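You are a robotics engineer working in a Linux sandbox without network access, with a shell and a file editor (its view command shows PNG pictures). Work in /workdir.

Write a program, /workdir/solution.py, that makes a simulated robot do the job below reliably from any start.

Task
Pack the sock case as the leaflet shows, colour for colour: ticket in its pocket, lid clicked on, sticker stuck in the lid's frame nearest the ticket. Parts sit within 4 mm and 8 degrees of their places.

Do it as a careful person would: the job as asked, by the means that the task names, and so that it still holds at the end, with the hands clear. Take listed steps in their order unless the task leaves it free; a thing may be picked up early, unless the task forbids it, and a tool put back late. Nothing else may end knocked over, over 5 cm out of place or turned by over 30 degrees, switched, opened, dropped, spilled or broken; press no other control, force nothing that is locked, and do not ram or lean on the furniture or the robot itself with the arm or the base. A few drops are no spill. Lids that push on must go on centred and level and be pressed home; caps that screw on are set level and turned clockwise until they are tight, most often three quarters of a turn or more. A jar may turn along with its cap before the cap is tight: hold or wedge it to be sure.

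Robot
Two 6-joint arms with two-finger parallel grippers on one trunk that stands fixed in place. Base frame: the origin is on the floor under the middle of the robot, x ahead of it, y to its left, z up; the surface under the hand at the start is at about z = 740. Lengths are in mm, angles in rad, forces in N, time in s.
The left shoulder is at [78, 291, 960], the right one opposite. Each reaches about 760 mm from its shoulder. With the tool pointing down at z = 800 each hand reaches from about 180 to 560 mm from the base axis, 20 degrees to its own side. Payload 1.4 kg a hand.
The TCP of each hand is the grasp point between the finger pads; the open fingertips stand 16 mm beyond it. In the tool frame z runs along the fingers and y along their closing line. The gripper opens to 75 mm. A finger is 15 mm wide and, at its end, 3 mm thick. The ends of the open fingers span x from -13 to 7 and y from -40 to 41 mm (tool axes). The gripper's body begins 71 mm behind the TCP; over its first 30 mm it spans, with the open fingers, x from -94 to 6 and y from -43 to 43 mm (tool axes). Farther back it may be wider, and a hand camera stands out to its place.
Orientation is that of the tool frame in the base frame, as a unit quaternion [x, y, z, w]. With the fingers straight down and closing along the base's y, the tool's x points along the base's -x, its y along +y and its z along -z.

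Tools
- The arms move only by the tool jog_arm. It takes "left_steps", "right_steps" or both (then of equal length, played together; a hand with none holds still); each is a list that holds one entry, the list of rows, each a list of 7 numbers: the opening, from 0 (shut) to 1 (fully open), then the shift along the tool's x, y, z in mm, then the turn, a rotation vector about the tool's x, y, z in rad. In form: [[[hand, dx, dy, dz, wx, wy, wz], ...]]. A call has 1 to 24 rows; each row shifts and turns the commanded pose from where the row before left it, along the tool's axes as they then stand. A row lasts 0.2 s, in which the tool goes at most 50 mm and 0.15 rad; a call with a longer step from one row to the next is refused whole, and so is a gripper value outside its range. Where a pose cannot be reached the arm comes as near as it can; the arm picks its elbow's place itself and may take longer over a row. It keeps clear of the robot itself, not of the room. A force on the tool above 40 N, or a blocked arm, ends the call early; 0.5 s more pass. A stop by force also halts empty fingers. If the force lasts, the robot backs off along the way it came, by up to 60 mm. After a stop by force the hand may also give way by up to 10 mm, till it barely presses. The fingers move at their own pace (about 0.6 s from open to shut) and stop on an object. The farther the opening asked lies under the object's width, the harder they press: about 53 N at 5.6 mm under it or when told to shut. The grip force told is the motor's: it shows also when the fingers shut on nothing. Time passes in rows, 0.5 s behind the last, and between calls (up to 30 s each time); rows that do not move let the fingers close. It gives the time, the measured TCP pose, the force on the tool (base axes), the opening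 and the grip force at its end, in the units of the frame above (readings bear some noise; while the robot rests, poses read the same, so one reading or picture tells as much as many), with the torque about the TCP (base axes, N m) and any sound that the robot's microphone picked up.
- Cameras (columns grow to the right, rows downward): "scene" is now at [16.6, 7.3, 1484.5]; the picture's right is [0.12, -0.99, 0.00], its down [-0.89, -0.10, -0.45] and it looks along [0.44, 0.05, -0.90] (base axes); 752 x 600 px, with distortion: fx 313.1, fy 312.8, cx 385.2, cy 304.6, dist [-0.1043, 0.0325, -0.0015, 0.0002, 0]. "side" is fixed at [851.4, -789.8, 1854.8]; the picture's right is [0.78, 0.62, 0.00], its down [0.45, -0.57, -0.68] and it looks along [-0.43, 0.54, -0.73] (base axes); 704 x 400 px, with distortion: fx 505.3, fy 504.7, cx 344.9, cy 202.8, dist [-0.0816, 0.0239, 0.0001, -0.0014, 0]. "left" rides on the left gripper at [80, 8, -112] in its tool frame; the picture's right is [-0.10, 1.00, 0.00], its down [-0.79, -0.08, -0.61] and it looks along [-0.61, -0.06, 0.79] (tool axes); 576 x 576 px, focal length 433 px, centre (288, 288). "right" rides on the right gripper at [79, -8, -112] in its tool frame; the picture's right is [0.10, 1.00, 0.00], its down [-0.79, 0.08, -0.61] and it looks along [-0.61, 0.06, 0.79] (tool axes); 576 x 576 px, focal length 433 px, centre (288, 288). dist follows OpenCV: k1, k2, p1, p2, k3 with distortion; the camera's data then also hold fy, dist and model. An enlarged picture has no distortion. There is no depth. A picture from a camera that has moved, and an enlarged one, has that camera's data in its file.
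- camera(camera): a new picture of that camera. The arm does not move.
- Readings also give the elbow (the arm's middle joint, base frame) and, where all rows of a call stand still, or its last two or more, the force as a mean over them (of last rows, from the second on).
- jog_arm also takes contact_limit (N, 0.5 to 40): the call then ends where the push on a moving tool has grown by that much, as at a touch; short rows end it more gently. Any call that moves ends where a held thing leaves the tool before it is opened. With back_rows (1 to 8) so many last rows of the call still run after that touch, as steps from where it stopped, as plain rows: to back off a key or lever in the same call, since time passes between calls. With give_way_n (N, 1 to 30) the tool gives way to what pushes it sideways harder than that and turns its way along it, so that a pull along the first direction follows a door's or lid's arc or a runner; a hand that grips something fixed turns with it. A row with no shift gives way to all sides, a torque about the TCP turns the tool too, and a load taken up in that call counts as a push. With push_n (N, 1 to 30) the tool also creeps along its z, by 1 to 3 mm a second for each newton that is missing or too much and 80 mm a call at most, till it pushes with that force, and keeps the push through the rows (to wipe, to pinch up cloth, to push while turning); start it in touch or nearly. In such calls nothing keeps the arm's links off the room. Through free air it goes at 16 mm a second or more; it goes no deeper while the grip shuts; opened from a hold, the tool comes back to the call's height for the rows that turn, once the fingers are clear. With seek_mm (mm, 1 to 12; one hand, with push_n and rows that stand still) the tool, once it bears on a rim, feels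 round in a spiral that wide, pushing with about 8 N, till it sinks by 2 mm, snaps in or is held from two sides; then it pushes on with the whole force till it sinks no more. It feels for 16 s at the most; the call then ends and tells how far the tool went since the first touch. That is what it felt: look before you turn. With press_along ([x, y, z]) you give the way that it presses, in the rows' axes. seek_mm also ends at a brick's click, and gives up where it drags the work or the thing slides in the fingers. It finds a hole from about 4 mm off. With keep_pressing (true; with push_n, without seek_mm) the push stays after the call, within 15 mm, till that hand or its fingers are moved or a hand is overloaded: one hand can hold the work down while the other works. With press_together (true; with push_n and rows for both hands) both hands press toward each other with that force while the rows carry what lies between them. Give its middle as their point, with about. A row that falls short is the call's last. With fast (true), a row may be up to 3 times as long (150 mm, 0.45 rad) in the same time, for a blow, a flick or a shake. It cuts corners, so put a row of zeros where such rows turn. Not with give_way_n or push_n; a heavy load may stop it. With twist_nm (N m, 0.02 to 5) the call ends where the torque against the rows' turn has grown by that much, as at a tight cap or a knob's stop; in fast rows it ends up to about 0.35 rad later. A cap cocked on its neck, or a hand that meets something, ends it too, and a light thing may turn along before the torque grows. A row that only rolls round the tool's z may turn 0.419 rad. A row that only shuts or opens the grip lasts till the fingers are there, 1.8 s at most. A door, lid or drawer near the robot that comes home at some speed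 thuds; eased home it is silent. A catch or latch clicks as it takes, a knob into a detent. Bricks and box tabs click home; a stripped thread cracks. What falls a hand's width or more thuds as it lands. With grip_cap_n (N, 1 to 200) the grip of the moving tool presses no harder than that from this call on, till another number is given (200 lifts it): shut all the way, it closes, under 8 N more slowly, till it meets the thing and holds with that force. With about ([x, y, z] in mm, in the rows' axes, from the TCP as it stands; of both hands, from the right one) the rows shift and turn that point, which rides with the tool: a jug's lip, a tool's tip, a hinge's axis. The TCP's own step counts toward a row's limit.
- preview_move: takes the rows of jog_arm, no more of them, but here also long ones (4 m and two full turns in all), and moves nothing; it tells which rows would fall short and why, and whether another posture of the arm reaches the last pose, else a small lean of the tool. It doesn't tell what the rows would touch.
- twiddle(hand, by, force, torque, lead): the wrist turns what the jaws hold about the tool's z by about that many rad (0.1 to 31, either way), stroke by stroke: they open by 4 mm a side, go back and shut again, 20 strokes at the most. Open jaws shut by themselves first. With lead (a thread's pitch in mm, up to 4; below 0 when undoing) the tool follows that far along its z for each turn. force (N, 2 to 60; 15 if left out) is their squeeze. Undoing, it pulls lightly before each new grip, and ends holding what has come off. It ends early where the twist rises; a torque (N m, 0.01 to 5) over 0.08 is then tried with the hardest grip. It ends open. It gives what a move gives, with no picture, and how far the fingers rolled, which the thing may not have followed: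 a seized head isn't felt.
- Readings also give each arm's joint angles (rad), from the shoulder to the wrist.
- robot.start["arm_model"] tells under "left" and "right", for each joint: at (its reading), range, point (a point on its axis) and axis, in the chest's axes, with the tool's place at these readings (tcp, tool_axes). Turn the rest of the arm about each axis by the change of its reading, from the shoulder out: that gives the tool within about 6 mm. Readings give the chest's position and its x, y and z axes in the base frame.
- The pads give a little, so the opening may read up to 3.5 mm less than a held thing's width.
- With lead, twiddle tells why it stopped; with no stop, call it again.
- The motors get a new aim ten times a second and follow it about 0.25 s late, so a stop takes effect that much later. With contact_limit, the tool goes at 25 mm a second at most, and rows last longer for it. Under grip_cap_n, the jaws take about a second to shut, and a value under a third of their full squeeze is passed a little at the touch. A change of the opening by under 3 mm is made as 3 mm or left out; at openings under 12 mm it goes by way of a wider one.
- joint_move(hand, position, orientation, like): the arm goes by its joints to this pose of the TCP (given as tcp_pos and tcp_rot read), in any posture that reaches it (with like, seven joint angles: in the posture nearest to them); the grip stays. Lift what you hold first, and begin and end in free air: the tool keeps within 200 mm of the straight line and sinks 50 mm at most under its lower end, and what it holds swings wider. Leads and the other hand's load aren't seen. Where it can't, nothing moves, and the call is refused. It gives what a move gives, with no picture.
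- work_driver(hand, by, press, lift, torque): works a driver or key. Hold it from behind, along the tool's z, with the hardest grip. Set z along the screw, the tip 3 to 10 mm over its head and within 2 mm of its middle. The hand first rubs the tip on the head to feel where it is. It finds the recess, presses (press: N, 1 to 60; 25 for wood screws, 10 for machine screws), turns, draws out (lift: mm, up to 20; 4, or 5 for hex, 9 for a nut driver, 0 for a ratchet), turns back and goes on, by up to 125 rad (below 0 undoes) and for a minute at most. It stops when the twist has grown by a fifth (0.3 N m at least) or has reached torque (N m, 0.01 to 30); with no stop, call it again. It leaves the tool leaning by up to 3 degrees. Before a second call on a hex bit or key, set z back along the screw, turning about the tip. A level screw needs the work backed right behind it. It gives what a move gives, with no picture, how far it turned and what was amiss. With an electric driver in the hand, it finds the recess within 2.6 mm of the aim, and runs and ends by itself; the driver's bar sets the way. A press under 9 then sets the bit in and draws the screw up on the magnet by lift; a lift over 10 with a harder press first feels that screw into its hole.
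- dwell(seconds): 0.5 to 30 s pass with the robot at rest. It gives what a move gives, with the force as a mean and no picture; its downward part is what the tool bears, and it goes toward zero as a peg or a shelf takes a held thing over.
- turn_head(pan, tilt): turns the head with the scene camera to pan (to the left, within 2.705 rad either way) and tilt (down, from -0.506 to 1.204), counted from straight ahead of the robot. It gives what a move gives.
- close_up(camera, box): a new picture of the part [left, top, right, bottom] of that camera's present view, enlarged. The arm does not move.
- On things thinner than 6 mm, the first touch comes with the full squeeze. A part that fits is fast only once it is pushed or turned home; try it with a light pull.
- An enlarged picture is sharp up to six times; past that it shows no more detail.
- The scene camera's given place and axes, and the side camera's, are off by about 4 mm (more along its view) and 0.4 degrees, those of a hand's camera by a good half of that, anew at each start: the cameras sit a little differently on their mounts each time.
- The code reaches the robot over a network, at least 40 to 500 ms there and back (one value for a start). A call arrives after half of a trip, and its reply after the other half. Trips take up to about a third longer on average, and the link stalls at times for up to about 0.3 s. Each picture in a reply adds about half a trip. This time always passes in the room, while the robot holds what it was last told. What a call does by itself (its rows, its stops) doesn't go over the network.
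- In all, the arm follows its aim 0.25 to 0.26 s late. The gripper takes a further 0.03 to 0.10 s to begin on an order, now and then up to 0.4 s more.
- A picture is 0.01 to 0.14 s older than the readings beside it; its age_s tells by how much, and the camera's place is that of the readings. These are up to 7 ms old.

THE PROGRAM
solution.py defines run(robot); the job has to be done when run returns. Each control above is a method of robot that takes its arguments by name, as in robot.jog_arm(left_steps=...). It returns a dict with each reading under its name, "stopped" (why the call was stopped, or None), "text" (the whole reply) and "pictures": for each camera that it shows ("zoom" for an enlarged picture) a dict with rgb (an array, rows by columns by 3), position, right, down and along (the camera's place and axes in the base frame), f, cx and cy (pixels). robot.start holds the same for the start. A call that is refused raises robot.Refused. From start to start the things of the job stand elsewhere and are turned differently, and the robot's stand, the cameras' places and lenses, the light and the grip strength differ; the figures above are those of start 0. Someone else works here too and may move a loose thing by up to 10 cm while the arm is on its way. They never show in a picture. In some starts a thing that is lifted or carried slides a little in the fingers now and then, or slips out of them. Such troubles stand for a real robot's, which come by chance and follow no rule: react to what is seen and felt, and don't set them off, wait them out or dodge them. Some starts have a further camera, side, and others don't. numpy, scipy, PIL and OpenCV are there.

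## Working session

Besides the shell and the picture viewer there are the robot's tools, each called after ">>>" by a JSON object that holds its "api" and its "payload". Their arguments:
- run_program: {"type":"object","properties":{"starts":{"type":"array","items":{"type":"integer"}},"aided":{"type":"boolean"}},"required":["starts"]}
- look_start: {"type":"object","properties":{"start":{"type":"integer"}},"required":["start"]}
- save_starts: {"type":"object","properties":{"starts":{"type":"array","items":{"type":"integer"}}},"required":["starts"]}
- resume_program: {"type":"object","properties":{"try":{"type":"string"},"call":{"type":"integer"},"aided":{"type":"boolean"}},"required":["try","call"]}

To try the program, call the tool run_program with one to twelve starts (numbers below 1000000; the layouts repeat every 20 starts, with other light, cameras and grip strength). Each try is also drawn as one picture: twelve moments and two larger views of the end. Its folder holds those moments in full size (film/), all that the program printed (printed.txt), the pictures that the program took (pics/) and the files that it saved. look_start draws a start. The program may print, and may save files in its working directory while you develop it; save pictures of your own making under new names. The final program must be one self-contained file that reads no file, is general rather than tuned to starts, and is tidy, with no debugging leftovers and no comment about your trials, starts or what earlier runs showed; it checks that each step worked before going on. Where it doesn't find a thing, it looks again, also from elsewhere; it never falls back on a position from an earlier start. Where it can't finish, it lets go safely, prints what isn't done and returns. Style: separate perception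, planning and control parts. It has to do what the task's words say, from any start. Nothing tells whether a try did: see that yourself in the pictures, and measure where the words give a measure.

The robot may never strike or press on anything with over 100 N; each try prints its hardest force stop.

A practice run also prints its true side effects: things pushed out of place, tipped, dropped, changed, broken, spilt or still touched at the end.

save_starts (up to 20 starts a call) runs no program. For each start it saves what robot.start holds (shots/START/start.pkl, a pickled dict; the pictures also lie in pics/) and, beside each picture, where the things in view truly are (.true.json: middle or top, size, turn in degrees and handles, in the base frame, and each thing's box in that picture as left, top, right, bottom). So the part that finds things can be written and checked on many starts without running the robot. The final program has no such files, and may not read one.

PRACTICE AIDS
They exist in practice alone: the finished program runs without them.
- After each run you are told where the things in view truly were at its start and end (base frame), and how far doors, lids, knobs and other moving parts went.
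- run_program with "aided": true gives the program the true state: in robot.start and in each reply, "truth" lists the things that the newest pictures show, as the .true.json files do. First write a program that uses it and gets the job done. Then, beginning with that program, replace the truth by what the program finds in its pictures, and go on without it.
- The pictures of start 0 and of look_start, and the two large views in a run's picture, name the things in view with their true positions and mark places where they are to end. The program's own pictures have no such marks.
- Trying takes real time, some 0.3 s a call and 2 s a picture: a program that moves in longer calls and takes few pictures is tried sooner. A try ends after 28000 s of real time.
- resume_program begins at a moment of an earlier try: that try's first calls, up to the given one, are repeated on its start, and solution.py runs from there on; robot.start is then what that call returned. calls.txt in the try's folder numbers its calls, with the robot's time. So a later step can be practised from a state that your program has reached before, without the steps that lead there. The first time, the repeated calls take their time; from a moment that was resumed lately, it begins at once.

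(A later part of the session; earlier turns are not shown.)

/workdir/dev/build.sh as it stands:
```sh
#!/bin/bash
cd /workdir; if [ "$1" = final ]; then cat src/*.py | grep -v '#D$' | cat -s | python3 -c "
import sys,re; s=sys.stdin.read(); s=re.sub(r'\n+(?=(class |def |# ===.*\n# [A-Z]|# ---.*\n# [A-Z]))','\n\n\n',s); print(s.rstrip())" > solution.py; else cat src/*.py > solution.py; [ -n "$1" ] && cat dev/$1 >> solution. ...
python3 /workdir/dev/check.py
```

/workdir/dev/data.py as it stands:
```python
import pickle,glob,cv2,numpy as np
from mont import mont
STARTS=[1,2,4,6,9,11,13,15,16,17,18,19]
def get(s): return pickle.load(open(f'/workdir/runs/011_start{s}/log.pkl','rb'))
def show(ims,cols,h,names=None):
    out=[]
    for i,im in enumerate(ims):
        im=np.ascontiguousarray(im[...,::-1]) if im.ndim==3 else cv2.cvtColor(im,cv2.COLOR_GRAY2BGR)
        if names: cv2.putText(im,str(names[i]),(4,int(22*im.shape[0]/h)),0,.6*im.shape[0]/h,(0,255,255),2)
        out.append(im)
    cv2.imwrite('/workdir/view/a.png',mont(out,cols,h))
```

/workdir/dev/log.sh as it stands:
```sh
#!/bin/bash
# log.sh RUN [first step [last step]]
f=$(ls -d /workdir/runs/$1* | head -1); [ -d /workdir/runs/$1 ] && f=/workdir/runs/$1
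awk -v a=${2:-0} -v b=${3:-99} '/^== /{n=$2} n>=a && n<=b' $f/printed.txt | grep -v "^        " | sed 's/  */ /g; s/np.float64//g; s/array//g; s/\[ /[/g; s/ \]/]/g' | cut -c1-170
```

```bash
cd /workdir; dev/log.sh 040_start65 20 | cut -c1-200 | head -40; ls runs/040_start65 | grep -v '^d[0-9]' ; ls runs/040_start65/film; ls runs/040_start65/pics | tail -5; cat dev/mont.py
```

```text
== 20 the lid clicked on 1254.0
 find case [461.1 -7. 749. 0. 0. 0.4] 0.81
 find lid [467.8 -319.9 749. 0. 0. -0.1] 1.0
 plan lid right 1.0 pitch 15
 sight lid 0.83 164 [-1.7 -1. 0.5 -0.4 0.1 0.2]
 settle 1 [-0.3 0.5 -0.1 0.3 -0.2 -0.4]
 settle 0 [-0.9 -0.7 -1.1 -0.2 0.1 -0.1]
 gap 15.4 [-1.3 -0.4 -0.2 -0.1 -0.3 -0.1]
 ! stopped in row 23 (right hand): the held thing left the tool; the commanded pose is now the measured one
Working on the lid clicked on: the right arm was stopped: stopped in row 23 (right hand): the held thing left the tool; the commanded pose is now the measured one
 find case [461. -7. 749. 0. 0. 0.4] 0.76
 find lid [459.2 -315.6 749. 0. 0. 0.4] 0.11
 find lid [485. -196.4 749. 0. 0. -12.7] 0.18
 find lid [483.3 -203.6 749. 0. 0. -12.9] 0.2
 find lid [296.4 -315.9 749. 0. 0. -0.4] 0.25
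 find lid [370.4 -286.8 749. 0. 0. -1.2] 0.2
 find lid [356.3 -298.1 749. 0. 0. -0.5] 0.21
 find lid [346.1 -286.3 749. 0. 0. -1.1] 0.21
 find lid [356.2 -297.7 749. 0. 0. -0.6] 0.21
 find lid [347.8 -316.2 749. 0. 0. 0.] 0.17
 find lid [356.1 -308.2 749. 0. 0. -0.5] 0.22
 find lid [292.7 -318.1 749. 0. 0. -1.] 0.28
 find lid [295.2 -326.3 749. 0. 0. -0.8] 0.34
 find lid [292.6 -318.1 749. 0. 0. -1.] 0.29
 find lid [295.2 -326.3 749. 0. 0. -0.8] 0.33
 find lid [487.7 -184.5 749. 0. 0. -12.8] 0.2
 find lid [479.2 -184. 749. 0. 0. -8.9] 0.28
Working on the lid clicked on: the lid isn't found
 find case [461. -7. 749. 0. 0. 0.4] 0.75
 find lid [459.2 -315.6 749. 0. 0. 0.6] 0.12
 find lid [485. -196.5 749. 0. 0. -12.8] 0.18
 find lid [483.3 -203.7 749. 0. 0. -12.9] 0.19
 find lid [296.9 -285.3 749. 0. 0. -1.] 0.3
 find lid [369.9 -319.2 749. 0. 0. -0.7] 0.2
 find lid [355.8 -308.4 749. 0. 0. -0.5] 0.22
 find lid [370.4 -286.7 749. 0. 0. -1.2] 0.22
 find lid [375.4 -297.1 749. 0. 0. -0.7] 0.23
 find lid [346.2 -286.3 749. 0. 0. -1.2] 0.22
 find lid [355.9 -297. 749. 0. 0. -0.6] 0.22
 find lid [489.4 -181.6 749. 0. 0. -14.3] 0.21
calls.txt
film
film.png
pics
printed.txt
solution.py
start.pkl
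state00.pkl
state01.pkl
state02.pkl
state03.pkl
state04.pkl
state05.pkl
state06.pkl
state07.pkl
state08.pkl
state09.pkl
state10.pkl
state11.pkl
state12.pkl
state13.pkl
state14.pkl
state15.pkl
state16.pkl
state17.pkl
state19.pkl
state20.pkl
00_0s.png
01_52s.png
02_95s.png
03_159s.png
04_253s.png
05_395s.png
06_551s.png
07_759s.png
08_932s.png
09_1149s.png
10_1347s.png
11_1613s.png
903_zoom.png
904_zoom.json
904_zoom.png
905_zoom.json
905_zoom.png
import sys,cv2,numpy as np,glob
def mont(ims,cols,h=None):
    h=h or ims[0].shape[0]
    ims=[cv2.resize(i,(int(i.shape[1]*h/i.shape[0]),h),interpolation=cv2.INTER_AREA if h<i.shape[0] else cv2.INTER_CUBIC) for i in ims]
    R=[np.hstack(ims[i:i+cols]) for i in range(0,len(ims),cols)]; w=max(r.shape[1] for r in R)
    return np.vstack([np.pad(r,((0,0),(0,w-r.shape[1]),(0,0))) for r in R])
if __name__=='__main__':
    d,cols,h=sys.argv[1],int(sys.argv[2]),int(sys.argv[3]); ims=[]
    d=glob.glob(f'/workdir/runs/{d}*')[0]
    for n in sys.argv[4:]:
        f=(glob.glob(f'{d}/pics/{int(n):03d}_*.png') if n.isdigit() else glob.glob(f'{d}/{n}'))[0]; im=cv2.imread(f); cv2.putText(im,n,(4,18),0,.6,(0,255,255),2); ims.append(im)
    cv2.imwrite('/workdir/view/a.png',mont(ims,cols,h))
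```

View /workdir/runs/040_start65/film.png

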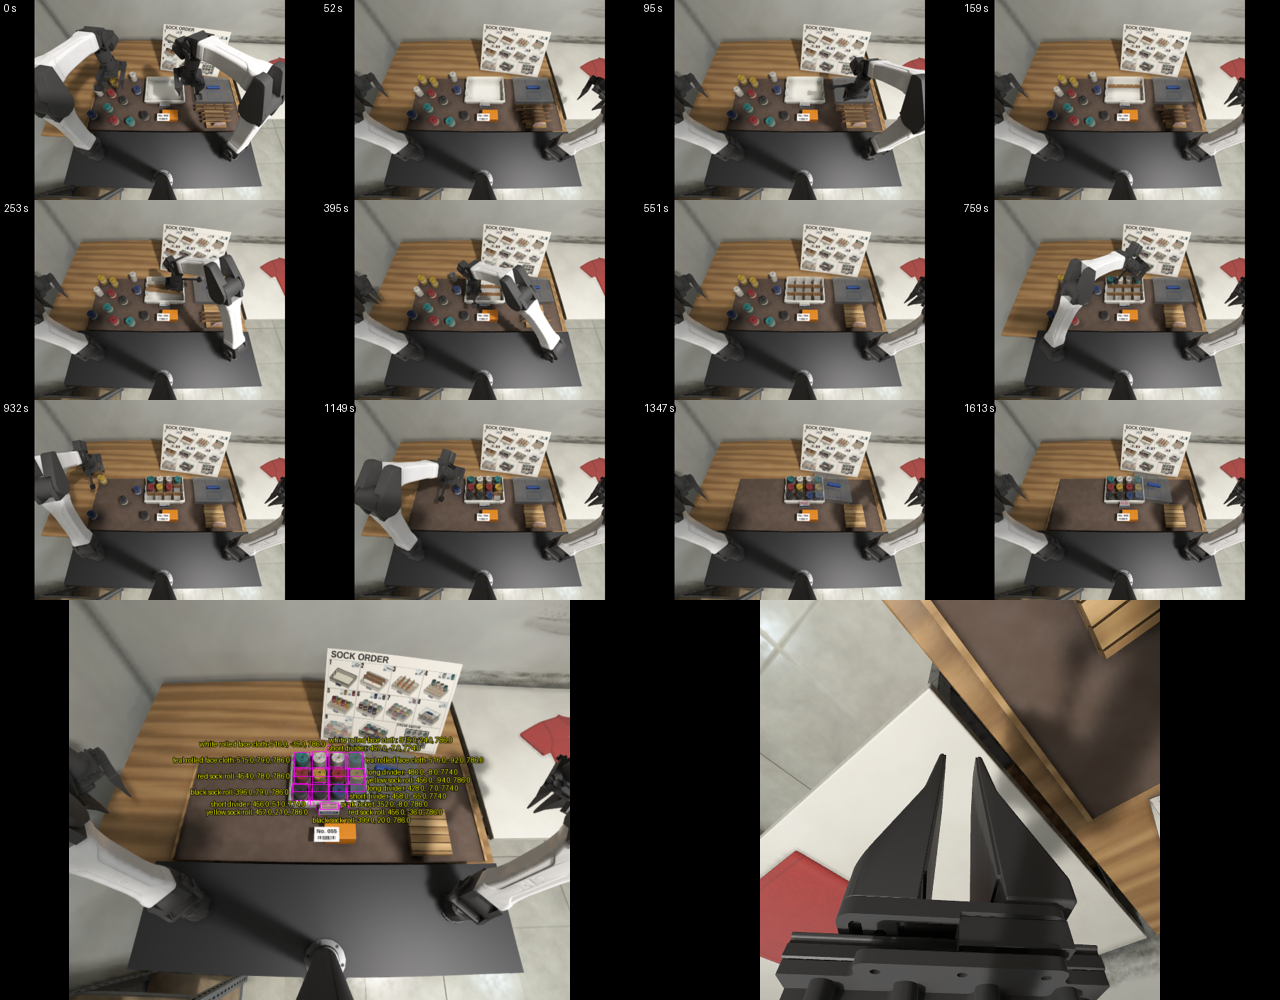

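```bash
cd /workdir; ls runs/040_start65/ | grep '^d[0-9].*png' | grep -n lid | head -8; grep -n "" runs/040_start65/calls.txt | sed -n '1,3p' | cut -c1-200; cat src/c_view.py
```

```text
3:d003_lid.png
159:d159_lid.png
160:d160_lid.png
162:d162_lid.png
163:d163_lid.png
164:d164_lid.png
165:d165_lid.png
166:d166_lid.png
1:1 4.9 s jog_arm
2:2 5.7 s joint_move
3:3 11.2 s jog_arm
# =============================================================================================
# Perception: pictures and edge fitting
# =============================================================================================


class View:
    """A picture with its camera's pose and its white; the mask marks what is known to be covered."""

    def __init__(self, picture, white=None):
        self.rgb, self.white = np.asarray(picture["rgb"]), white
        axes = np.array([picture["right"], picture["down"], picture["along"]], float).T
        self.reported = pose(orthonormal(axes), picture["position"])
        self.T = self.reported
        self.f = np.array([picture["f"], picture.get("fy", picture["f"])], float)
        self.centre = np.array([picture["cx"], picture["cy"]], float)
        self.k = np.array(picture.get("dist", np.zeros(5)), float)
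        self.size = np.array(self.rgb.shape[1::-1])
        self.mask = np.zeros(self.rgb.shape[:2], np.uint8)
        self._maps = {}

    @property
    def eye(self):
        return self.T[:3, 3]

    def project(self, points):
        local = (np.asarray(points) - self.eye) @ self.T[:3, :3]
        n = local[..., :2] / np.maximum(local[..., 2:], 1.0)
        if self.k.any():
            r2 = np.minimum((n * n).sum(-1, keepdims=True), 3.0)
            n = n * (1 + self.k[0] * r2 + self.k[1] * r2 * r2)
        return n * self.f + self.centre

    def shows(self, uv, margin=3):
        inside = ((uv > margin) & (uv < self.size - margin)).all(-1)
        pixel = np.clip(uv, 0, self.size - 1).astype(int)
        return inside & (self.mask[pixel[..., 1], pixel[..., 0]] == 0)

    def cover(self, points, grow=5):
        """Masks the convex body that these points span."""
        hull = cv2.convexHull(np.clip(self.project(points), -2e4, 2e4).astype(np.int32))
        cv2.fillConvexPoly(self.mask, hull, 1)
        cv2.polylines(self.mask, [hull], True, 1, max(1, 2 * grow))

    def feature(self, kind):
        if kind not in self._maps:
            self._maps[kind] = kind(cv2.GaussianBlur(self.rgb.astype(np.float32), (0, 0), 0.6))
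        return self._maps[kind]

    def sample(self, image, points):
        return read_pixels(image, self.project(points))


def read_pixels(image, uv):
    grid = (uv - 0.5).astype(np.float32).reshape(-1, uv.shape[-2], 2)
    values = cv2.remap(image, grid, None, cv2.INTER_LINEAR, borderMode=cv2.BORDER_REPLICATE)
    return values.reshape(uv.shape[:-1] + image.shape[2:])


def whiteness(rgb):
    return np.log(rgb.min(-1) + 8)


def paper(rgb):
    """Whiteness as a share of the picture's whitest, without the thin dark lines of print."""
    return ndimage.grey_closing(rgb.min(-1), 9) / np.percentile(rgb.min(-1), 99.5)


def brightness(rgb):
    return np.log(rgb.mean(-1) + 8)


def warmth(rgb):
    return np.log((rgb[..., 0] + 15) / (rgb[..., 2] + 15))


def tan(rgb):
    return np.log(rgb[..., 0] + 8) + 0.5 * warmth(rgb)


def blueness(rgb):
    return -warmth(rgb)


def edge(a, b, falling, step=4.0, trim=0.0):
    """Samples (point, direction, way in which the feature falls) along a straight edge."""
    a, b = np.asarray(a, float), np.asarray(b, float)
    length = np.linalg.norm(b - a)
    count = max(2, int((length - 2 * trim) / step) + 1)
    along = np.linspace(trim, length - trim, count)[:, None]
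    direction = (b - a) / length
    return np.hstack([a + along * direction, np.tile(np.r_[direction, falling], (count, 1))])


def project_edges(view, edges, T):
    """Base points, pixels and pixel normals (toward the falling side) of edge samples."""
    points = apply(T, edges[:, :3])
    uv = view.project(points)
    tangent = view.project(points + edges[:, 3:6] @ T[:3, :3].T) - uv
    falling = view.project(points + edges[:, 6:9] @ T[:3, :3].T) - uv
    normal = np.c_[-tangent[:, 1], tangent[:, 0]]
    normal /= np.linalg.norm(normal, axis=1, keepdims=True) + 1e-9
    return points, uv, normal * np.where((normal * falling).sum(1) < 0, -1, 1)[:, None]


def edge_offsets(image, uv, normal, reach, contrast):
    """How far along each normal the nearest clear fall of the image lies (NaN for none)."""
    steps = np.arange(-reach - 2, reach + 2.5)
    across = uv[:, None] + steps[None, :, None] * normal[:, None]
    tangent = normal[:, None, ::-1] * [-1, 1]
    profile = sum(read_pixels(image, across + k * tangent) for k in (-2, 0, 2)) / 3
    fall = profile[:, :-2] - profile[:, 2:]
    middle, steps = fall[:, 1:-1], steps[2:-2]
    peak = (middle >= fall[:, :-2]) & (middle > fall[:, 2:]) & (middle > contrast)
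    score = np.where(peak, np.sqrt(np.abs(middle)) * (1 - 0.6 * (steps / reach) ** 2), 0)
    best, row = score.argmax(1), np.arange(len(uv))
    a, b, c = fall[row, best], fall[row, best + 1], fall[row, best + 2]
    offset = steps[best] + 0.5 * (a - c) / np.minimum(a - 2 * b + c, -1e-6)
    return np.where(score.max(1) > 0, offset, np.nan)


class Shape:
    """A thing's visible edges as a function of the eye's place in the thing's frame."""

    def __init__(self, edges, feature, contrast=0.05):
        self.edges, self.feature, self.contrast = edges, feature, contrast

    def seen_from(self, view, T):
        return self.edges(apply(inverse(T), view.eye))


class Fit:
    """A fitted pose and its twist covariance, with how many of the edges in view agree."""

    def __init__(self, T, cov, count, total, surprise):
        self.T, self.cov, self.count = T, cov, count
        self.share = count / max(total, 1)
        self.score = count - (total - count) / 2 - surprise


def refine(views, shape, T0, root, x=None, reaches=(8, 5, 3, 2, 2), noise=1.0):
    """Fits the pose displaced(T0, root @ x), x standard normal, to the edges in the views."""
    x = np.zeros(root.shape[1]) if x is None else x.copy()
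    for reach in reaches:
        T = displaced(T0, root @ x)
        rows, offsets = [], []
        for view in views:
            points, uv, normal = project_edges(view, shape.seen_from(view, T), T)
            shown = view.shows(uv)
            if not shown.any():
                continue
            points, uv, normal = points[shown], uv[shown], normal[shown]
            slope = np.stack([((view.project(points + 0.1 * axis) - uv) * normal).sum(1) * 10
                              for axis in np.eye(3)], 1)
            rows.append(np.hstack([slope, np.cross(points - T[:3, 3], slope)]) @ root)
            offsets.append(edge_offsets(view.feature(shape.feature), uv, normal, reach,
                                        shape.contrast))
        if not rows:
            return Fit(T, root @ root.T, 0, 0, np.inf)
        offsets = np.concatenate(offsets)
        found = np.isfinite(offsets)
        J, r = np.vstack(rows)[found], offsets[found]
        step = np.zeros_like(x)
        for scale in np.geomspace(reach, max(0.5, reach / 6), 6):
            weight = 1 / (1 + ((r - J @ step) / scale) ** 2) ** 2 / noise ** 2
            information = J.T @ (J * weight[:, None]) + np.eye(len(x))
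            step = np.linalg.solve(information, J.T @ (weight * r) - x)
        x += step
    count = int((np.abs(r - J @ step) < 1).sum())
    cov = root @ np.linalg.solve(information, root.T)
    return Fit(displaced(T0, root @ x), cov, count, len(offsets), x @ x)


def edge_distances(view, shape, bins=12):
    """For each direction of fall, every pixel's distance from an edge that falls that way."""
    key = (shape.feature, shape.contrast)
    if key not in view._maps:
        image = view.feature(shape.feature)
        dx, dy = (cv2.Sobel(image, cv2.CV_32F, *order) / 4 for order in ((1, 0), (0, 1)))
        gain = 200 / shape.contrast
        ridge = cv2.Canny(*(np.clip(d * gain, -3e4, 3e4).astype(np.int16) for d in (dx, dy)),
                          300, 500, L2gradient=True) > 0
        way = np.arctan2(-dy, -dx)
        view._maps[key] = np.stack([cv2.distanceTransform(
            (~(ridge & (np.cos(way - 2 * np.pi * k / bins) > np.cos(1.5 * np.pi / bins)))
             ).astype(np.uint8), cv2.DIST_L2, 3) for k in range(bins)])
    return view._maps[key]


def search(view, shape, T0, root, draws=6000, keep=4, first=14.0):
    """Annealed random search for the x (as in refine) whose edges lie nearest the picture's."""
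    rng = np.random.default_rng(0)
    distances = edge_distances(view, shape)
    edges = shape.seen_from(view, T0)
    edges = edges[np.linspace(0, len(edges) - 1, min(len(edges), 110)).astype(int)]
    points, uv, normal = project_edges(view, edges, T0)
    ways = edges[:, 3:6] @ T0[:3, :3].T
    tangent = view.project(points + ways) - uv
    ways *= np.sign(tangent[:, 0] * normal[:, 1] - tangent[:, 1] * normal[:, 0])[:, None]

    def cost(xs, limit):
        twists = xs @ root.T
        turns = Rotation.from_rotvec(twists[:, 3:]).as_matrix().transpose(0, 2, 1)
        moved = (points - T0[:3, 3]) @ turns + (T0[:3, 3] + twists[:, None, :3])
        at = view.project(moved)
        way = view.project(moved + ways @ turns) - at
        angle = np.arctan2(way[..., 0], -way[..., 1]) / (2 * np.pi) * len(distances)
        pixel = np.clip(at, 0, view.size - 1).astype(int)
        gap = distances[np.round(angle).astype(int) % len(distances), pixel[..., 1], pixel[..., 0]]
        miss = np.where(view.shows(at), np.minimum(gap / limit, 1), 0.6)
        return miss.mean(1) + 0.002 * (xs * xs).sum(1)

    xs = rng.normal(size=(draws, root.shape[1]))
    slope = np.stack([(view.project(apply(displaced(T0, 0.01 * column), edges[:, :3])) - uv)
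                      .ravel() * 100 for column in root.T], 1) / np.sqrt(len(edges))
    stiffness = slope.T @ slope
    for limit in np.geomspace(first, 3, 6):
        order = np.argsort(np.concatenate([cost(xs[k:k + 2000], limit) for k in range(0, len(xs), 2000)]))
        seeds = distinct(xs[order[:600]], stiffness, limit / 2, 40)
        cov = np.linalg.inv(stiffness / (limit / 3) ** 2 + 4 * np.eye(len(stiffness)))
        noise = rng.normal(size=(len(seeds), 50, len(cov))) @ np.linalg.cholesky(cov).T
        noise[:, 0] = 0
        xs = (seeds[:, None] + noise).reshape(-1, len(cov))
    return distinct(xs[np.argsort(cost(xs, 3))[:600]], stiffness, 4, keep)


def distinct(xs, metric, apart, count):
    """The first few of xs that lie more than apart from each other."""
    chosen = []
    while len(xs) and len(chosen) < count:
        chosen.append(xs[0])
        gap = xs - xs[0]
        xs = xs[((gap @ metric) * gap).sum(1) > apart ** 2]
    return np.array(chosen)


def locate(view, shape, T0, root, **options):
    """Searches for a shape round a pose and returns the best refined fit."""
    fits = [refine([view], shape, T0, root, x, reaches=(6, 4, 3, 2, 2))
            for x in search(view, shape, T0, root, **options)]
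    return max(fits, key=lambda fit: fit.score)


def spread(x=0.0, y=0.0, z=0.0, roll=0.0, pitch=0.0, yaw=0.0, axes=None):
    """Square root of a twist covariance, from deviations in mm and degrees along some axes."""
    sigma = np.array([x, y, z, roll * DEG, pitch * DEG, yaw * DEG])
    root = np.diag(sigma)[:, sigma > 0]
    return root if axes is None else np.kron(np.eye(2), axes[:3, :3]) @ root


def sighted(view, T, root, point, seen, noise=0.6):
    """A pose and the root of its covariance, once a point of it is known to lie on the ray to seen."""
    across = skew(unit(seen - view.eye)) / noise
    slope = across @ carry(point - T[:3, 3])[:3] @ root
    cov = np.linalg.inv(slope.T @ slope + np.eye(root.shape[1]))
    return displaced(T, root @ cov @ slope.T @ across @ (seen - point)), root @ np.linalg.cholesky(cov)


def combined(*roots):
    """Square root of the sum of some covariances."""
    u, sigma, _ = np.linalg.svd(np.hstack(roots), full_matrices=False)
    return u * sigma
```

```bash
cd /workdir; cat src/a_geometry.py src/d_shapes.py; cat dev/lib.py
```

```text
"""Packs the sock case as its leaflet shows: dividers, rolls, ticket, lid and sticker.

Lengths are in mm and poses are 4 x 4 matrices in the base frame. The file has four parts:
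geometry, perception, planning and control; the steps of the job come last.
"""
import itertools

import cv2
import numpy as np
from scipy import ndimage
from scipy.optimize import least_squares
from scipy.signal import fftconvolve
from scipy.spatial.transform import Rotation

# =============================================================================================
# Geometry
# =============================================================================================

X, Y, Z = np.eye(3)
DEG = np.pi / 180


def rot(vector):
    return Rotation.from_rotvec(np.asarray(vector, float)).as_matrix()


def rotvec(R):
    return Rotation.from_matrix(R).as_rotvec()


def unit(v):
    return v / np.linalg.norm(v)


def skew(v):
    return np.array([[0, -v[2], v[1]], [v[2], 0, -v[0]], [-v[1], v[0], 0]])


def pose(R=None, p=None):
    T = np.eye(4)
    if R is not None:
        T[:3, :3] = R
    if p is not None:
        T[:3, 3] = p
    return T


def shift(x=0.0, y=0.0, z=0.0):
    return pose(p=(x, y, z))


def turn(vector):
    return pose(rot(vector))


def level(x, y, z, yaw=0.0):
    return pose(rot(Z * yaw), (x, y, z))


def inverse(T):
    return pose(T[:3, :3].T, -T[:3, :3].T @ T[:3, 3])


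def apply(T, points):
    return np.asarray(points, float) @ T[:3, :3].T + T[:3, 3]


def heading(T):
    return np.arctan2(T[1, 0], T[0, 0])


def difference(A, B):
    """The twist (shift, turn about A's origin, in base axes) that takes pose A to pose B."""
    return np.r_[B[:3, 3] - A[:3, 3], rotvec(B[:3, :3] @ A[:3, :3].T)]


def displaced(T, twist):
    return pose(rot(twist[3:]) @ T[:3, :3], T[:3, 3] + twist[:3])


def carry(offset):
    """Matrix that restates a twist about a point as a twist about that point plus offset."""
    M = np.eye(6)
    M[:3, 3:] = -skew(offset)
    return M


def orthonormal(R):
    u, _, v = np.linalg.svd(R)
    return u @ v


def lattice(xs, ys, zs):
    return np.array(list(itertools.product(xs, ys, zs)), float)


def tool(yaw=0.0, pitch=0.0, roll=0.0):
    """Fingers down, pointing away from the camera's side by pitch; yaw 0 has the camera at -x."""
    return turn(Z * yaw) @ pose(np.diag([-1.0, 1.0, -1.0])) @ turn(-Y * pitch) @ turn(X * roll)


# ---------------------------------------------------------------------------------------------
# The things of the job. Each frame stands on the thing's underside, in its middle; the case's
# x points from the ticket pocket to the back wall, and a card's x is its normal.
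# ---------------------------------------------------------------------------------------------

TABLE, MAT, MAT_EDGE = 740.0, 749.0, 108.0
CASE_INNER, CASE_OUTER, CASE_FLANGE = (86.05, 114.9), (88.8, 117.85), (95.15, 124.15)
CASE_FOOT, CASE_FLOOR, CASE_RIM, FLANGE_TOP, FLANGE_FOOT = 3.5, 4.0, 51.0, 40.2, 38.8
POCKET_FRONT, POCKET_HALF, POCKET_TOP = -110.95, 31.15, 29.0
SLOT_X, SLOT_HALF = (-107.7, -103.9), 27.3
POCKET = shift(np.mean(SLOT_X), 0, CASE_FLOOR)


def side_edge(axis, sign, half, z, falling, trim=8.0, step=5.0):
    """The edge along one side of a level rectangle."""
    out, along = np.eye(3)[axis] * sign, np.eye(3)[1 - axis] * half[1 - axis]
    middle = out * half[axis] + Z * z
    return edge(middle - along, middle + along, out * falling, step, trim)


def silhouette(axis, sign, eye, candidates):
    """Of stacked rectangles (half sizes, height), the one that outlines this side."""
    return max(candidates, key=lambda c: (c[0][axis] - sign * eye[axis]) / max(eye[2] - c[1], 1))


def case_edges(eye):
    layers = [(CASE_OUTER, CASE_RIM), (CASE_FLANGE, FLANGE_TOP), (CASE_FLANGE, FLANGE_FOOT),
              (CASE_OUTER, CASE_FOOT)]
    edges = []
    for axis, sign in itertools.product((0, 1), (1, -1)):
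        outline = side_edge(axis, sign, *silhouette(axis, sign, eye, layers), 1)
        if (axis, sign) == (0, -1):
            outline = outline[np.abs(outline[:, 1]) > POCKET_HALF + 8]
        edges += [outline, side_edge(axis, sign, CASE_INNER, CASE_RIM, -1, step=8.0)]
    if (eye[0] + CASE_FLANGE[0]) * (FLANGE_TOP - POCKET_TOP) < 6 * (eye[2] - FLANGE_TOP):
        for x, falling in zip(SLOT_X, (X, -X)):
            edges.append(edge((x, -SLOT_HALF, POCKET_TOP), (x, SLOT_HALF, POCKET_TOP), falling, 5, 3))
        for y in (-POCKET_HALF, POCKET_HALF):
            edges.append(edge((-102, y, POCKET_TOP), (POCKET_FRONT, y, POCKET_TOP), Y * np.sign(y), 2, 1.5))
    if eye[0] > POCKET_FRONT:
        edges.append(edge((POCKET_FRONT, -POCKET_HALF, POCKET_TOP),
                          (POCKET_FRONT, POCKET_HALF, POCKET_TOP), -X, 5, 3))
    return np.vstack(edges)


CASE = Shape(case_edges, whiteness, 0.04)


def moved_edges(edges, T):
    R = T[:3, :3].T
    return np.hstack([apply(T, edges[:, :3]), edges[:, 3:6] @ R, edges[:, 6:9] @ R])


def box_outline(eye, low, high, step=4.0, trim=1.5):
    """The edges of a box that part a face seen from the eye from one that isn't."""
    bounds, edges = np.array([low, high], float), []
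    for (a, b), i, j in itertools.product(((0, 1), (0, 2), (1, 2)), (0, 1), (0, 1)):
        seen_a, seen_b = ((eye[k] - bounds[n, k]) * (2 * n - 1) > 0 for k, n in ((a, i), (b, j)))
        if seen_a != seen_b:
            ends = bounds.copy()
            ends[:, a], ends[:, b] = bounds[i, a], bounds[j, b]
            out = np.eye(3)[a] * (2 * i - 1) + np.eye(3)[b] * (2 * j - 1)
            edges.append(edge(*ends, out, step, min(trim, np.abs(ends[1] - ends[0]).max() / 4)))
    return np.vstack(edges)


class Card:
    """A divider or the ticket: its size, its slot in the rack and how it shows in pictures.

    tip is how much the card's tip counts in the hand's view; one before the white floor shows best.
    """

    def __init__(self, name, length, height, slot, insets, depth, racked, held, tip=5):
        self.name, self.length, self.height, self.slot = name, length, height, slot
        self.in_rack = shift(slot, 0, RACK_FLOOR)
        self.insets, self.depth = insets, depth
        self.low, self.high = np.array([-1, -length / 2, 0]), np.array([1, length / 2, height])
        self.racked = Shape(self.racked_edges, racked, 0.04)
        self.held = Shape(lambda eye: self.outline(eye, tip), held, 0.04)
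        self.top = Shape(self.top_edges, held, 0.04)

    def outline(self, eye, weight):
        """The outline, in which the short edges across the card count that many times."""
        outline = box_outline(eye, self.low, self.high, 2.0)
        across = np.abs(outline[:, 3]) > 0.5
        return np.vstack([outline[~across]] + [outline[across]] * weight)

    def top_edges(self, eye):
        outline = self.outline(eye, 5)
        return outline[outline[:, 2] > self.height - 15]

    def corners(self):
        return np.array(list(itertools.product(*zip(self.low, self.high))))

    def racked_edges(self, eye):
        outline = box_outline(eye, self.low, self.high, 3.0)
        clear = (np.abs(outline[:, 1]) > RACK_HALF[1] + 8) | (outline[:, 2] > RACK_TOP - RACK_FLOOR)
        top = [edge((x, self.low[1], self.height), (x, self.high[1], self.height), X * x, 7, 2)
               for x in (-1, 1)]
        ends = [edge((-0.3, y, self.height), (0.3, y, self.height), Y * y, 0.3) for y in (self.low[1], self.high[1])]
        return np.vstack([outline[clear & (outline[:, 2] < self.height)]] + top + ends)


RACK_HALF, RACK_TOP, RACK_FLOOR = (72.5, 60.0), 18.0, 4.0
LONG_DIVIDERS = [Card("long divider", 228.0, 42.0, x, (30, 42), 17, tan, warmth, 12) for x in (62.5, 37.5)]
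SHORT_DIVIDERS = [Card("short divider", 169.0, 42.0, x, (28,), 17, tan, warmth) for x in (12.5, -12.5, -37.5)]
TICKET = Card("ticket", 52.0, 66.0, -62.5, (24,), 14, whiteness, whiteness)


def card_on_rim(view, T):
    """Whether something brown crosses the case's white rim, which runs along the x of this pose."""
    points = apply(T, lattice(np.arange(-30, 30, 0.5), (-0.7, 0.7), (0,)))
    warm = view.sample(view.feature(warmth), points).reshape(-1, 2).min(1)
    print("   rim", round(float(warm.max() - np.percentile(warm, 10)), 2))  #D
    return warm.max() - np.percentile(warm, 10) > 0.13


def rack_shape(cards):
    """The rack with these dividers in it."""
    slots = [card.slot for card in cards]
    grooves = [edge((card.slot + x, -RACK_HALF[1], RACK_TOP), (card.slot + x, RACK_HALF[1], RACK_TOP),
                    -X * x, 8, 4) for card in LONG_DIVIDERS + SHORT_DIVIDERS for x in (-1.2, 1.2)]

    def edges(eye):
        parts = [moved_edges(card.racked_edges(apply(inverse(card.in_rack), eye)), card.in_rack)
                 for card in cards]
        base = np.vstack([box_outline(eye, (-RACK_HALF[0], -RACK_HALF[1], 0), (*RACK_HALF, RACK_TOP))] + grooves)
        clear = (base[:, 0] > max(slots, default=-np.inf) + 28) | (base[:, 0] < min(slots, default=0) - 28)
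        return np.vstack(parts + [base[clear]])

    return Shape(edges, tan, 0.04)


LID_HALF, LID_TOP, LID_SEAT = (92.3, 121.3), 39.5, FLANGE_TOP
FRAME_X, FRAME_HALF, FRAME_LINE = 52.0, (27.2, 42.2), 0.8
HANDLE_HALF, HANDLE_HEIGHT = (6.0, 44.5), 19.5


def lid_edges(eye):
    edges = []
    for x, axis, sign, falling in itertools.product((-FRAME_X, FRAME_X), (0, 1), (1, -1), (1, -1)):
        line = side_edge(axis, sign, np.add(FRAME_HALF, falling * FRAME_LINE), LID_TOP, falling, 4)
        edges.append(moved_edges(line, shift(x)))
    return np.vstack(edges)


def handle_edges(eye):
    return box_outline(eye, (-HANDLE_HALF[0], -HANDLE_HALF[1], LID_TOP),
                       (*HANDLE_HALF, LID_TOP + HANDLE_HEIGHT - 1), trim=3)


LID = Shape(lid_edges, blueness, 0.03)
HANDLE = Shape(handle_edges, blueness, 0.06)

STICKER_HALF, BLOCK_HALF, BLOCK_TOP = (22.0, 35.0), (28.8, 44.4), 50.0
STICKER_ON_BLOCK = shift(-17, 37.5, BLOCK_TOP + 0.5)
STICKER_EDGES = np.vstack([side_edge(axis, sign, STICKER_HALF, 0, 1, 2, 2.5)
                           for axis, sign in itertools.product((0, 1), (1, -1))])
STICKER = Shape(lambda eye: STICKER_EDGES, whiteness, 0.1)
STICKER_END = Shape(lambda eye: STICKER_EDGES[STICKER_EDGES[:, 1] < -10], paper, 0.12)
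STUCK_STICKER = Shape(STICKER.edges, paper, 0.12)
BLOCK = Shape(lambda eye: box_outline(eye, (-BLOCK_HALF[0], -BLOCK_HALF[1], 0),
                                      (*BLOCK_HALF, BLOCK_TOP - 0.5), trim=4), warmth, 0.1)


def finger_corners(gap, sign):
    """One finger's outline in the tool frame: the pad's far side, then the back from the tip."""
    corners = np.array([(-32.3, 0, -20), (-16.4, 0, 4), (-5.4, 0, 16), (5.8, 0, 16),
                        (5.8, 2.7, 16), (5.8, 7.2, -10), (6.7, 16.3, -35)])
    return (corners + Y * (gap / 2 + 0.75)) * [1, sign, 1]


def finger_shape(gap):
    edges = []
    for sign in (1, -1):
        corners = finger_corners(gap, sign)
        ways = (sign * Y, sign * Y, sign * Y, -Z, -sign * Y, -sign * Y)
        edges += [edge(a, b, way, 2.5, 0.8) for a, b, way in zip(corners, corners[1:], ways)]
    return Shape(lambda eye: np.vstack(edges), brightness, 0.08)


def cover_gripper(view, hand, gap):
    """Masks the fingers and the gripper's body in the picture of the hand at this pose."""
    for sign in (1, -1):
        corners = finger_corners(gap, sign)
        root = [(-70, sign * gap / 2, -70), (8, sign * (gap / 2 + 36), -70)]
        view.cover(apply(hand, np.vstack([corners[:-1], root[0], corners[-2] - 50 * Z])), 7)
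        view.cover(apply(hand, np.vstack([corners[-2:], root])), 7)
    view.cover(apply(hand, [(x, y, z) for x, z in ((14, -66), (-60, -95)) for y in (-90, 90)]))


import glob,pickle,time,sys
exec(''.join(open(f).read() for f in sorted(glob.glob('/workdir/src/*.py'))))
from data import *
np.set_printoptions(suppress=True,precision=2,linewidth=170)
def overlay(view,shape,T,k=1,im=None):
    im=cv2.resize(view.rgb,None,fx=k,fy=k,interpolation=cv2.INTER_CUBIC) if im is None else im
    P,uv,n=project_edges(view,shape.seen_from(view,T),T); ok=view.shows(uv)
    off=edge_offsets(view.feature(shape.feature),uv,n,3,shape.contrast)
    for u,o,s in zip(uv,off,ok):
        if np.abs(u).max()<3000: cv2.circle(im,(int((u[0]*k-.5)*16),int((u[1]*k-.5)*16)),20,(0,0,255) if not s else (0,255,0) if abs(o)<1 else (255,0,0),-1,cv2.LINE_AA,4)
    return im
def xyt(T): return np.r_[T[:3,3],np.degrees(rotvec(T[:3,:3]))]
CAL=pickle.load(open('/workdir/dev/cal.pkl','rb'))
def sview(k,name,sc=None):
    v=View((sc or get(k)[2])[name]); v.T=CAL[k]['C']@v.T; return v
def planim(v,T,x0,x1,y0,y1,z,res=.25,gamma=.7,grid=10):
    xs=np.arange(x1,x0,-res)-res/2; ys=np.arange(y1,y0,-res)-res/2
    P=np.stack([*np.meshgrid(xs,ys,indexing='ij'),np.full((len(xs),len(ys)),z)],-1)
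    im=(255*(v.sample(v.rgb,apply(T,P))/255.)**gamma).astype(np.uint8)
    for x in np.arange(np.ceil(x0/grid)*grid,x1,grid):
        r=int((x1-x)/res); cv2.line(im,(0,r),(8,r),(0,255,255)); cv2.putText(im,'%d'%x,(9,r+4),0,.35,(0,255,255))
        for y in np.arange(np.ceil(y0/grid)*grid,y1,grid): cv2.circle(im,(int((y1-y)/res),r),1,(0,255,255),-1)
    for y in np.arange(np.ceil(y0/grid/2)*grid*2,y1,grid*2): cv2.putText(im,'%d'%y,(int((y1-y)/res)-10,10),0,.35,(0,255,255))
    return im
LAYOUT={0:(0,0),3:(0,0),5:(0,0),7:(0,0),16:(0,0),19:(0,0),4:(0,50),10:(0,50),6:(0,-50),2:(0,-100),8:(0,-100),9:(0,-100),1:(100,100),13:(100,100),18:(100,100),11:(-50,100),12:(-50,100),14:(-50,100),15:(-50,-100),17:(-50,50)}
class FakeRobot:
    def __init__(s,start): s.start=start
def arms_of(k):
    r=FakeRobot(get(k)[0]); out=[]
    for side in ('left','right'):
        a=Arm(r,side); c=CAL[k][side]; a.calibration.x,a.calibration.root=c[0],c[1]; out.append(a)
    return out
def load(pattern):
    f=sorted(glob.glob('/workdir/runs/'+pattern+'*.pkl'))[0]; d,Ts=pickle.load(open(f,'rb'))
    v=View.__new__(View); v.__dict__=d; return v,Ts[0]
def bench_of(run,i):
    folder='/workdir/runs/'+run
    b=Bench(FakeRobot(pickle.load(open(folder+'/start.pkl','rb'))))
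    arms,state,b.scene.correction,slots,_=pickle.load(open(folder+'/state%02d.pkl'%i,'rb'))
    for arm,(a,c,t) in zip(b.arms,arms):
        arm.__dict__.update(a); arm.calibration.__dict__.update(c); arm.trail.__dict__.update(t)
    b.__dict__.update(state); b.racked=[c for c in b.racked if c.slot in slots]
    return b
```

```bash
cd /workdir; python3 dev/mont.py 040_start65 2 500 'd161*png' 'd163*png'; cat dev/prep.py dev/tail.py | head -80
```

```text
"""prep.py RUN:STEP[:only,only] ...   builds a resume solution; prints the call to resume at"""
import sys,glob,json,pickle,os,re,shutil
cfg=[]
for spec in sys.argv[1:]:
    p=spec.split(':'); d=glob.glob('/workdir/runs/'+p[0]+('' if '_' in p[0] else '*'))[0]; i=int(p[1]); only=[int(x) for x in p[2].split(',')] if len(p)>2 else []
    t=pickle.load(open(d+'/state%02d.pkl'%i,'rb'))[-1]
    L=[l.split() for l in open(d+'/calls.txt').read().split('\n') if re.match(r'\d+ [\d.]+ s',l)]
    k=max(j for j,l in enumerate(L) if float(l[1])<=t+0.06)
    print(d,i,t,'call',L[k][0],[' '.join(l) for l in L[k:k+3]]); cfg.append([d,i,only,t])
json.dump(cfg,open('/workdir/dev/resume.json','w'))
os.system('/workdir/dev/build.sh resume.py')

_run, _print, _notes = run, print, []
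def print(*a, **k):
    s = " ".join(map(str, a)); _print(s, flush=True)
    if s.startswith(("Working", "Not", "NOT")): _notes.append(s.replace("Working on ", "")[:110])
def run(robot):
    try: _run(robot)
    finally: _print(" " * 2600 + "\n".join(_notes[:12]))
```

View /workdir/view/a.png

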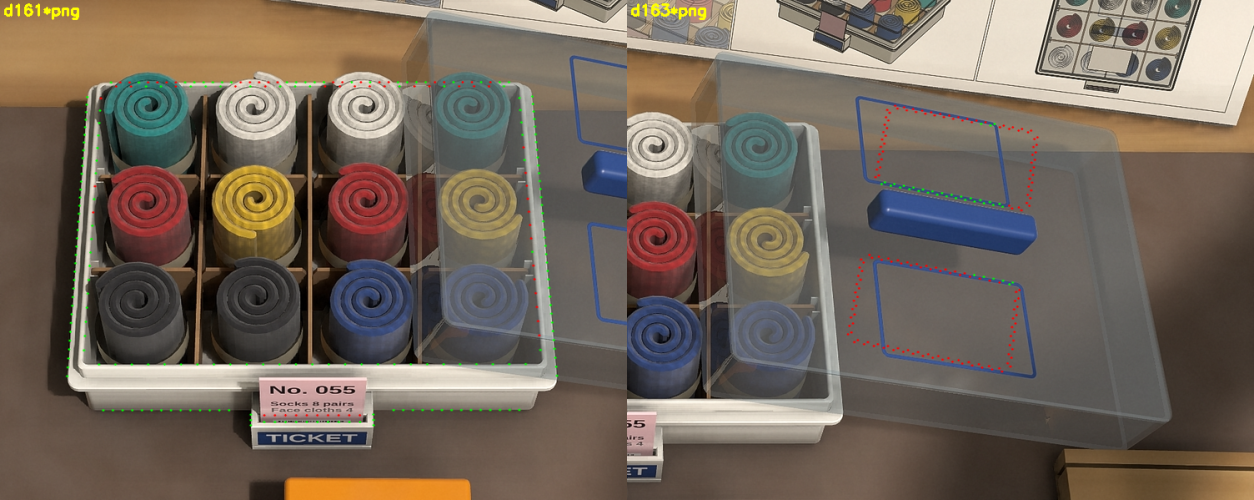

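```bash
cd /workdir; for d in runs/03[3-9]_* runs/040_*; do n=$(grep -c '^==' $d/printed.txt); w=$(grep -E '^Working' $d/printed.txt | sed -e 's/Working on //' -e 's/the right arm was stopped: //' -e 's/the left arm was stopped: //' -e 's/stopped in row [0-9]* ([a-z]* hand)://' -e 's/; the commanded.*//' | awk '!s[$0]++' | cut -c1-75 | head -4 | tr '\n' '|'); [ $n -gt 5 ] && echo "$(basename $d) $(grep -c 'case is packed' $d/printed.txt) $w"; done | cut -c1-260
```

```text
035_start58 0 a white roll stood up: the left hand's camera doesn't show the lying white |
036_start61 1 a teal roll in its cell: the fingers don't get round the teal roll|
036_start71 1 a teal roll in its cell: the left hand's camera doesn't show the teal roll |a teal roll in its cell: the left arm can't reach there|
036_start72 1 a yellow roll in its cell: the left hand's camera doesn't show the yellow r|
036_start73 1 
036_start74 1 a yellow roll in its cell: the left hand's camera doesn't show the yellow r|a black roll in its cell:  the held thing left the tool|
036_start75 0 the ticket in its place: the right arm can't reach there|
036_start78 1 a white roll stood up:  the held thing left the tool|a yellow roll in its cell: the left hand's camera doesn't show the yellow r|
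038_start62 1 a teal roll in its cell: the left hand's camera doesn't show the teal roll |
038_start63 1 a teal roll in its cell: the left hand's camera doesn't show the teal roll |
038_start64 1 
038_start69 1 a yellow roll stood up: the fingers don't get round the lying yellow roll|
038_start76 1 a red roll in its cell: the left hand's camera doesn't show the red roll wh|the ticket in its place: the ticket doesn't go into its pocket|the lid clicked on: the right arm can't reach there|
038_start79 1 a red roll in its cell: the left hand's camera doesn't show the red roll wh|a black roll in its cell:  the held thing left the tool|the lid clicked on: the right arm can't reach there|
038_start95 1 a teal roll in its cell: the right arm can't reach there|
038_start97 1 
039_start60 1 a teal roll in its cell: the fingers don't get round the teal roll|the ticket in its place: the ticket doesn't go into its pocket|
039_start65 1 the lid clicked on: the lid rests on the case's rim|
039_start66 1 
039_start67 1 a teal roll in its cell: the left hand's camera doesn't show the teal roll |the lid clicked on: the lid rests on the case's rim|
039_start68 1 the long divider in its place: the long divider doesn't go down|the short divider in its place: the fingers don't get round the short divid|the ticket in its place: the fingers don't get round the ticket|the ticket in its place: the ticket doesn'
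039_start70 1 the long divider in its place: the right hand's camera doesn't show the cas|
039_start81 1 the short divider in its place:  the held thing left the tool|a teal roll in its cell: the left hand's camera doesn't show the teal roll |the sticker stuck in its frame: the sticker isn't seen in the hand|
039_start98 0 a white roll stood up: the fingers missed the lying white roll|a white roll stood up: no hand can move the lying white roll|
040_start118 0 a white roll stood up: no hand can move the lying white roll|a white roll stood up:  the held thing left the tool|the lid clicked on: the lid rests on the case's rim|the lid clicked on: the right hand's camera doesn't show the case where it |
040_start138 1 a teal roll in its cell: the fingers don't get round the teal roll|a teal roll in its cell: the left hand's camera doesn't show the teal roll |
040_start60 1 the short divider in its place: the short divider doesn't go down|a teal roll in its cell: the left hand's camera doesn't show the teal roll |a teal roll in its cell: the fingers don't get round the teal roll|
040_start65 0 the lid clicked on:  the held thing left the tool|the lid clicked on: the lid isn't found|
040_start67 1 a blue roll in its cell: the left hand's camera doesn't show the blue roll |
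040_start68 1 
040_start81 0 a teal roll in its cell:  the held thing left the tool|the lid clicked on: the right hand's camera doesn't show the lid where it s|the lid clicked on: no hand can move the lid|
040_start98 1 the sticker stuck in its frame: the left arm can't reach there|
```

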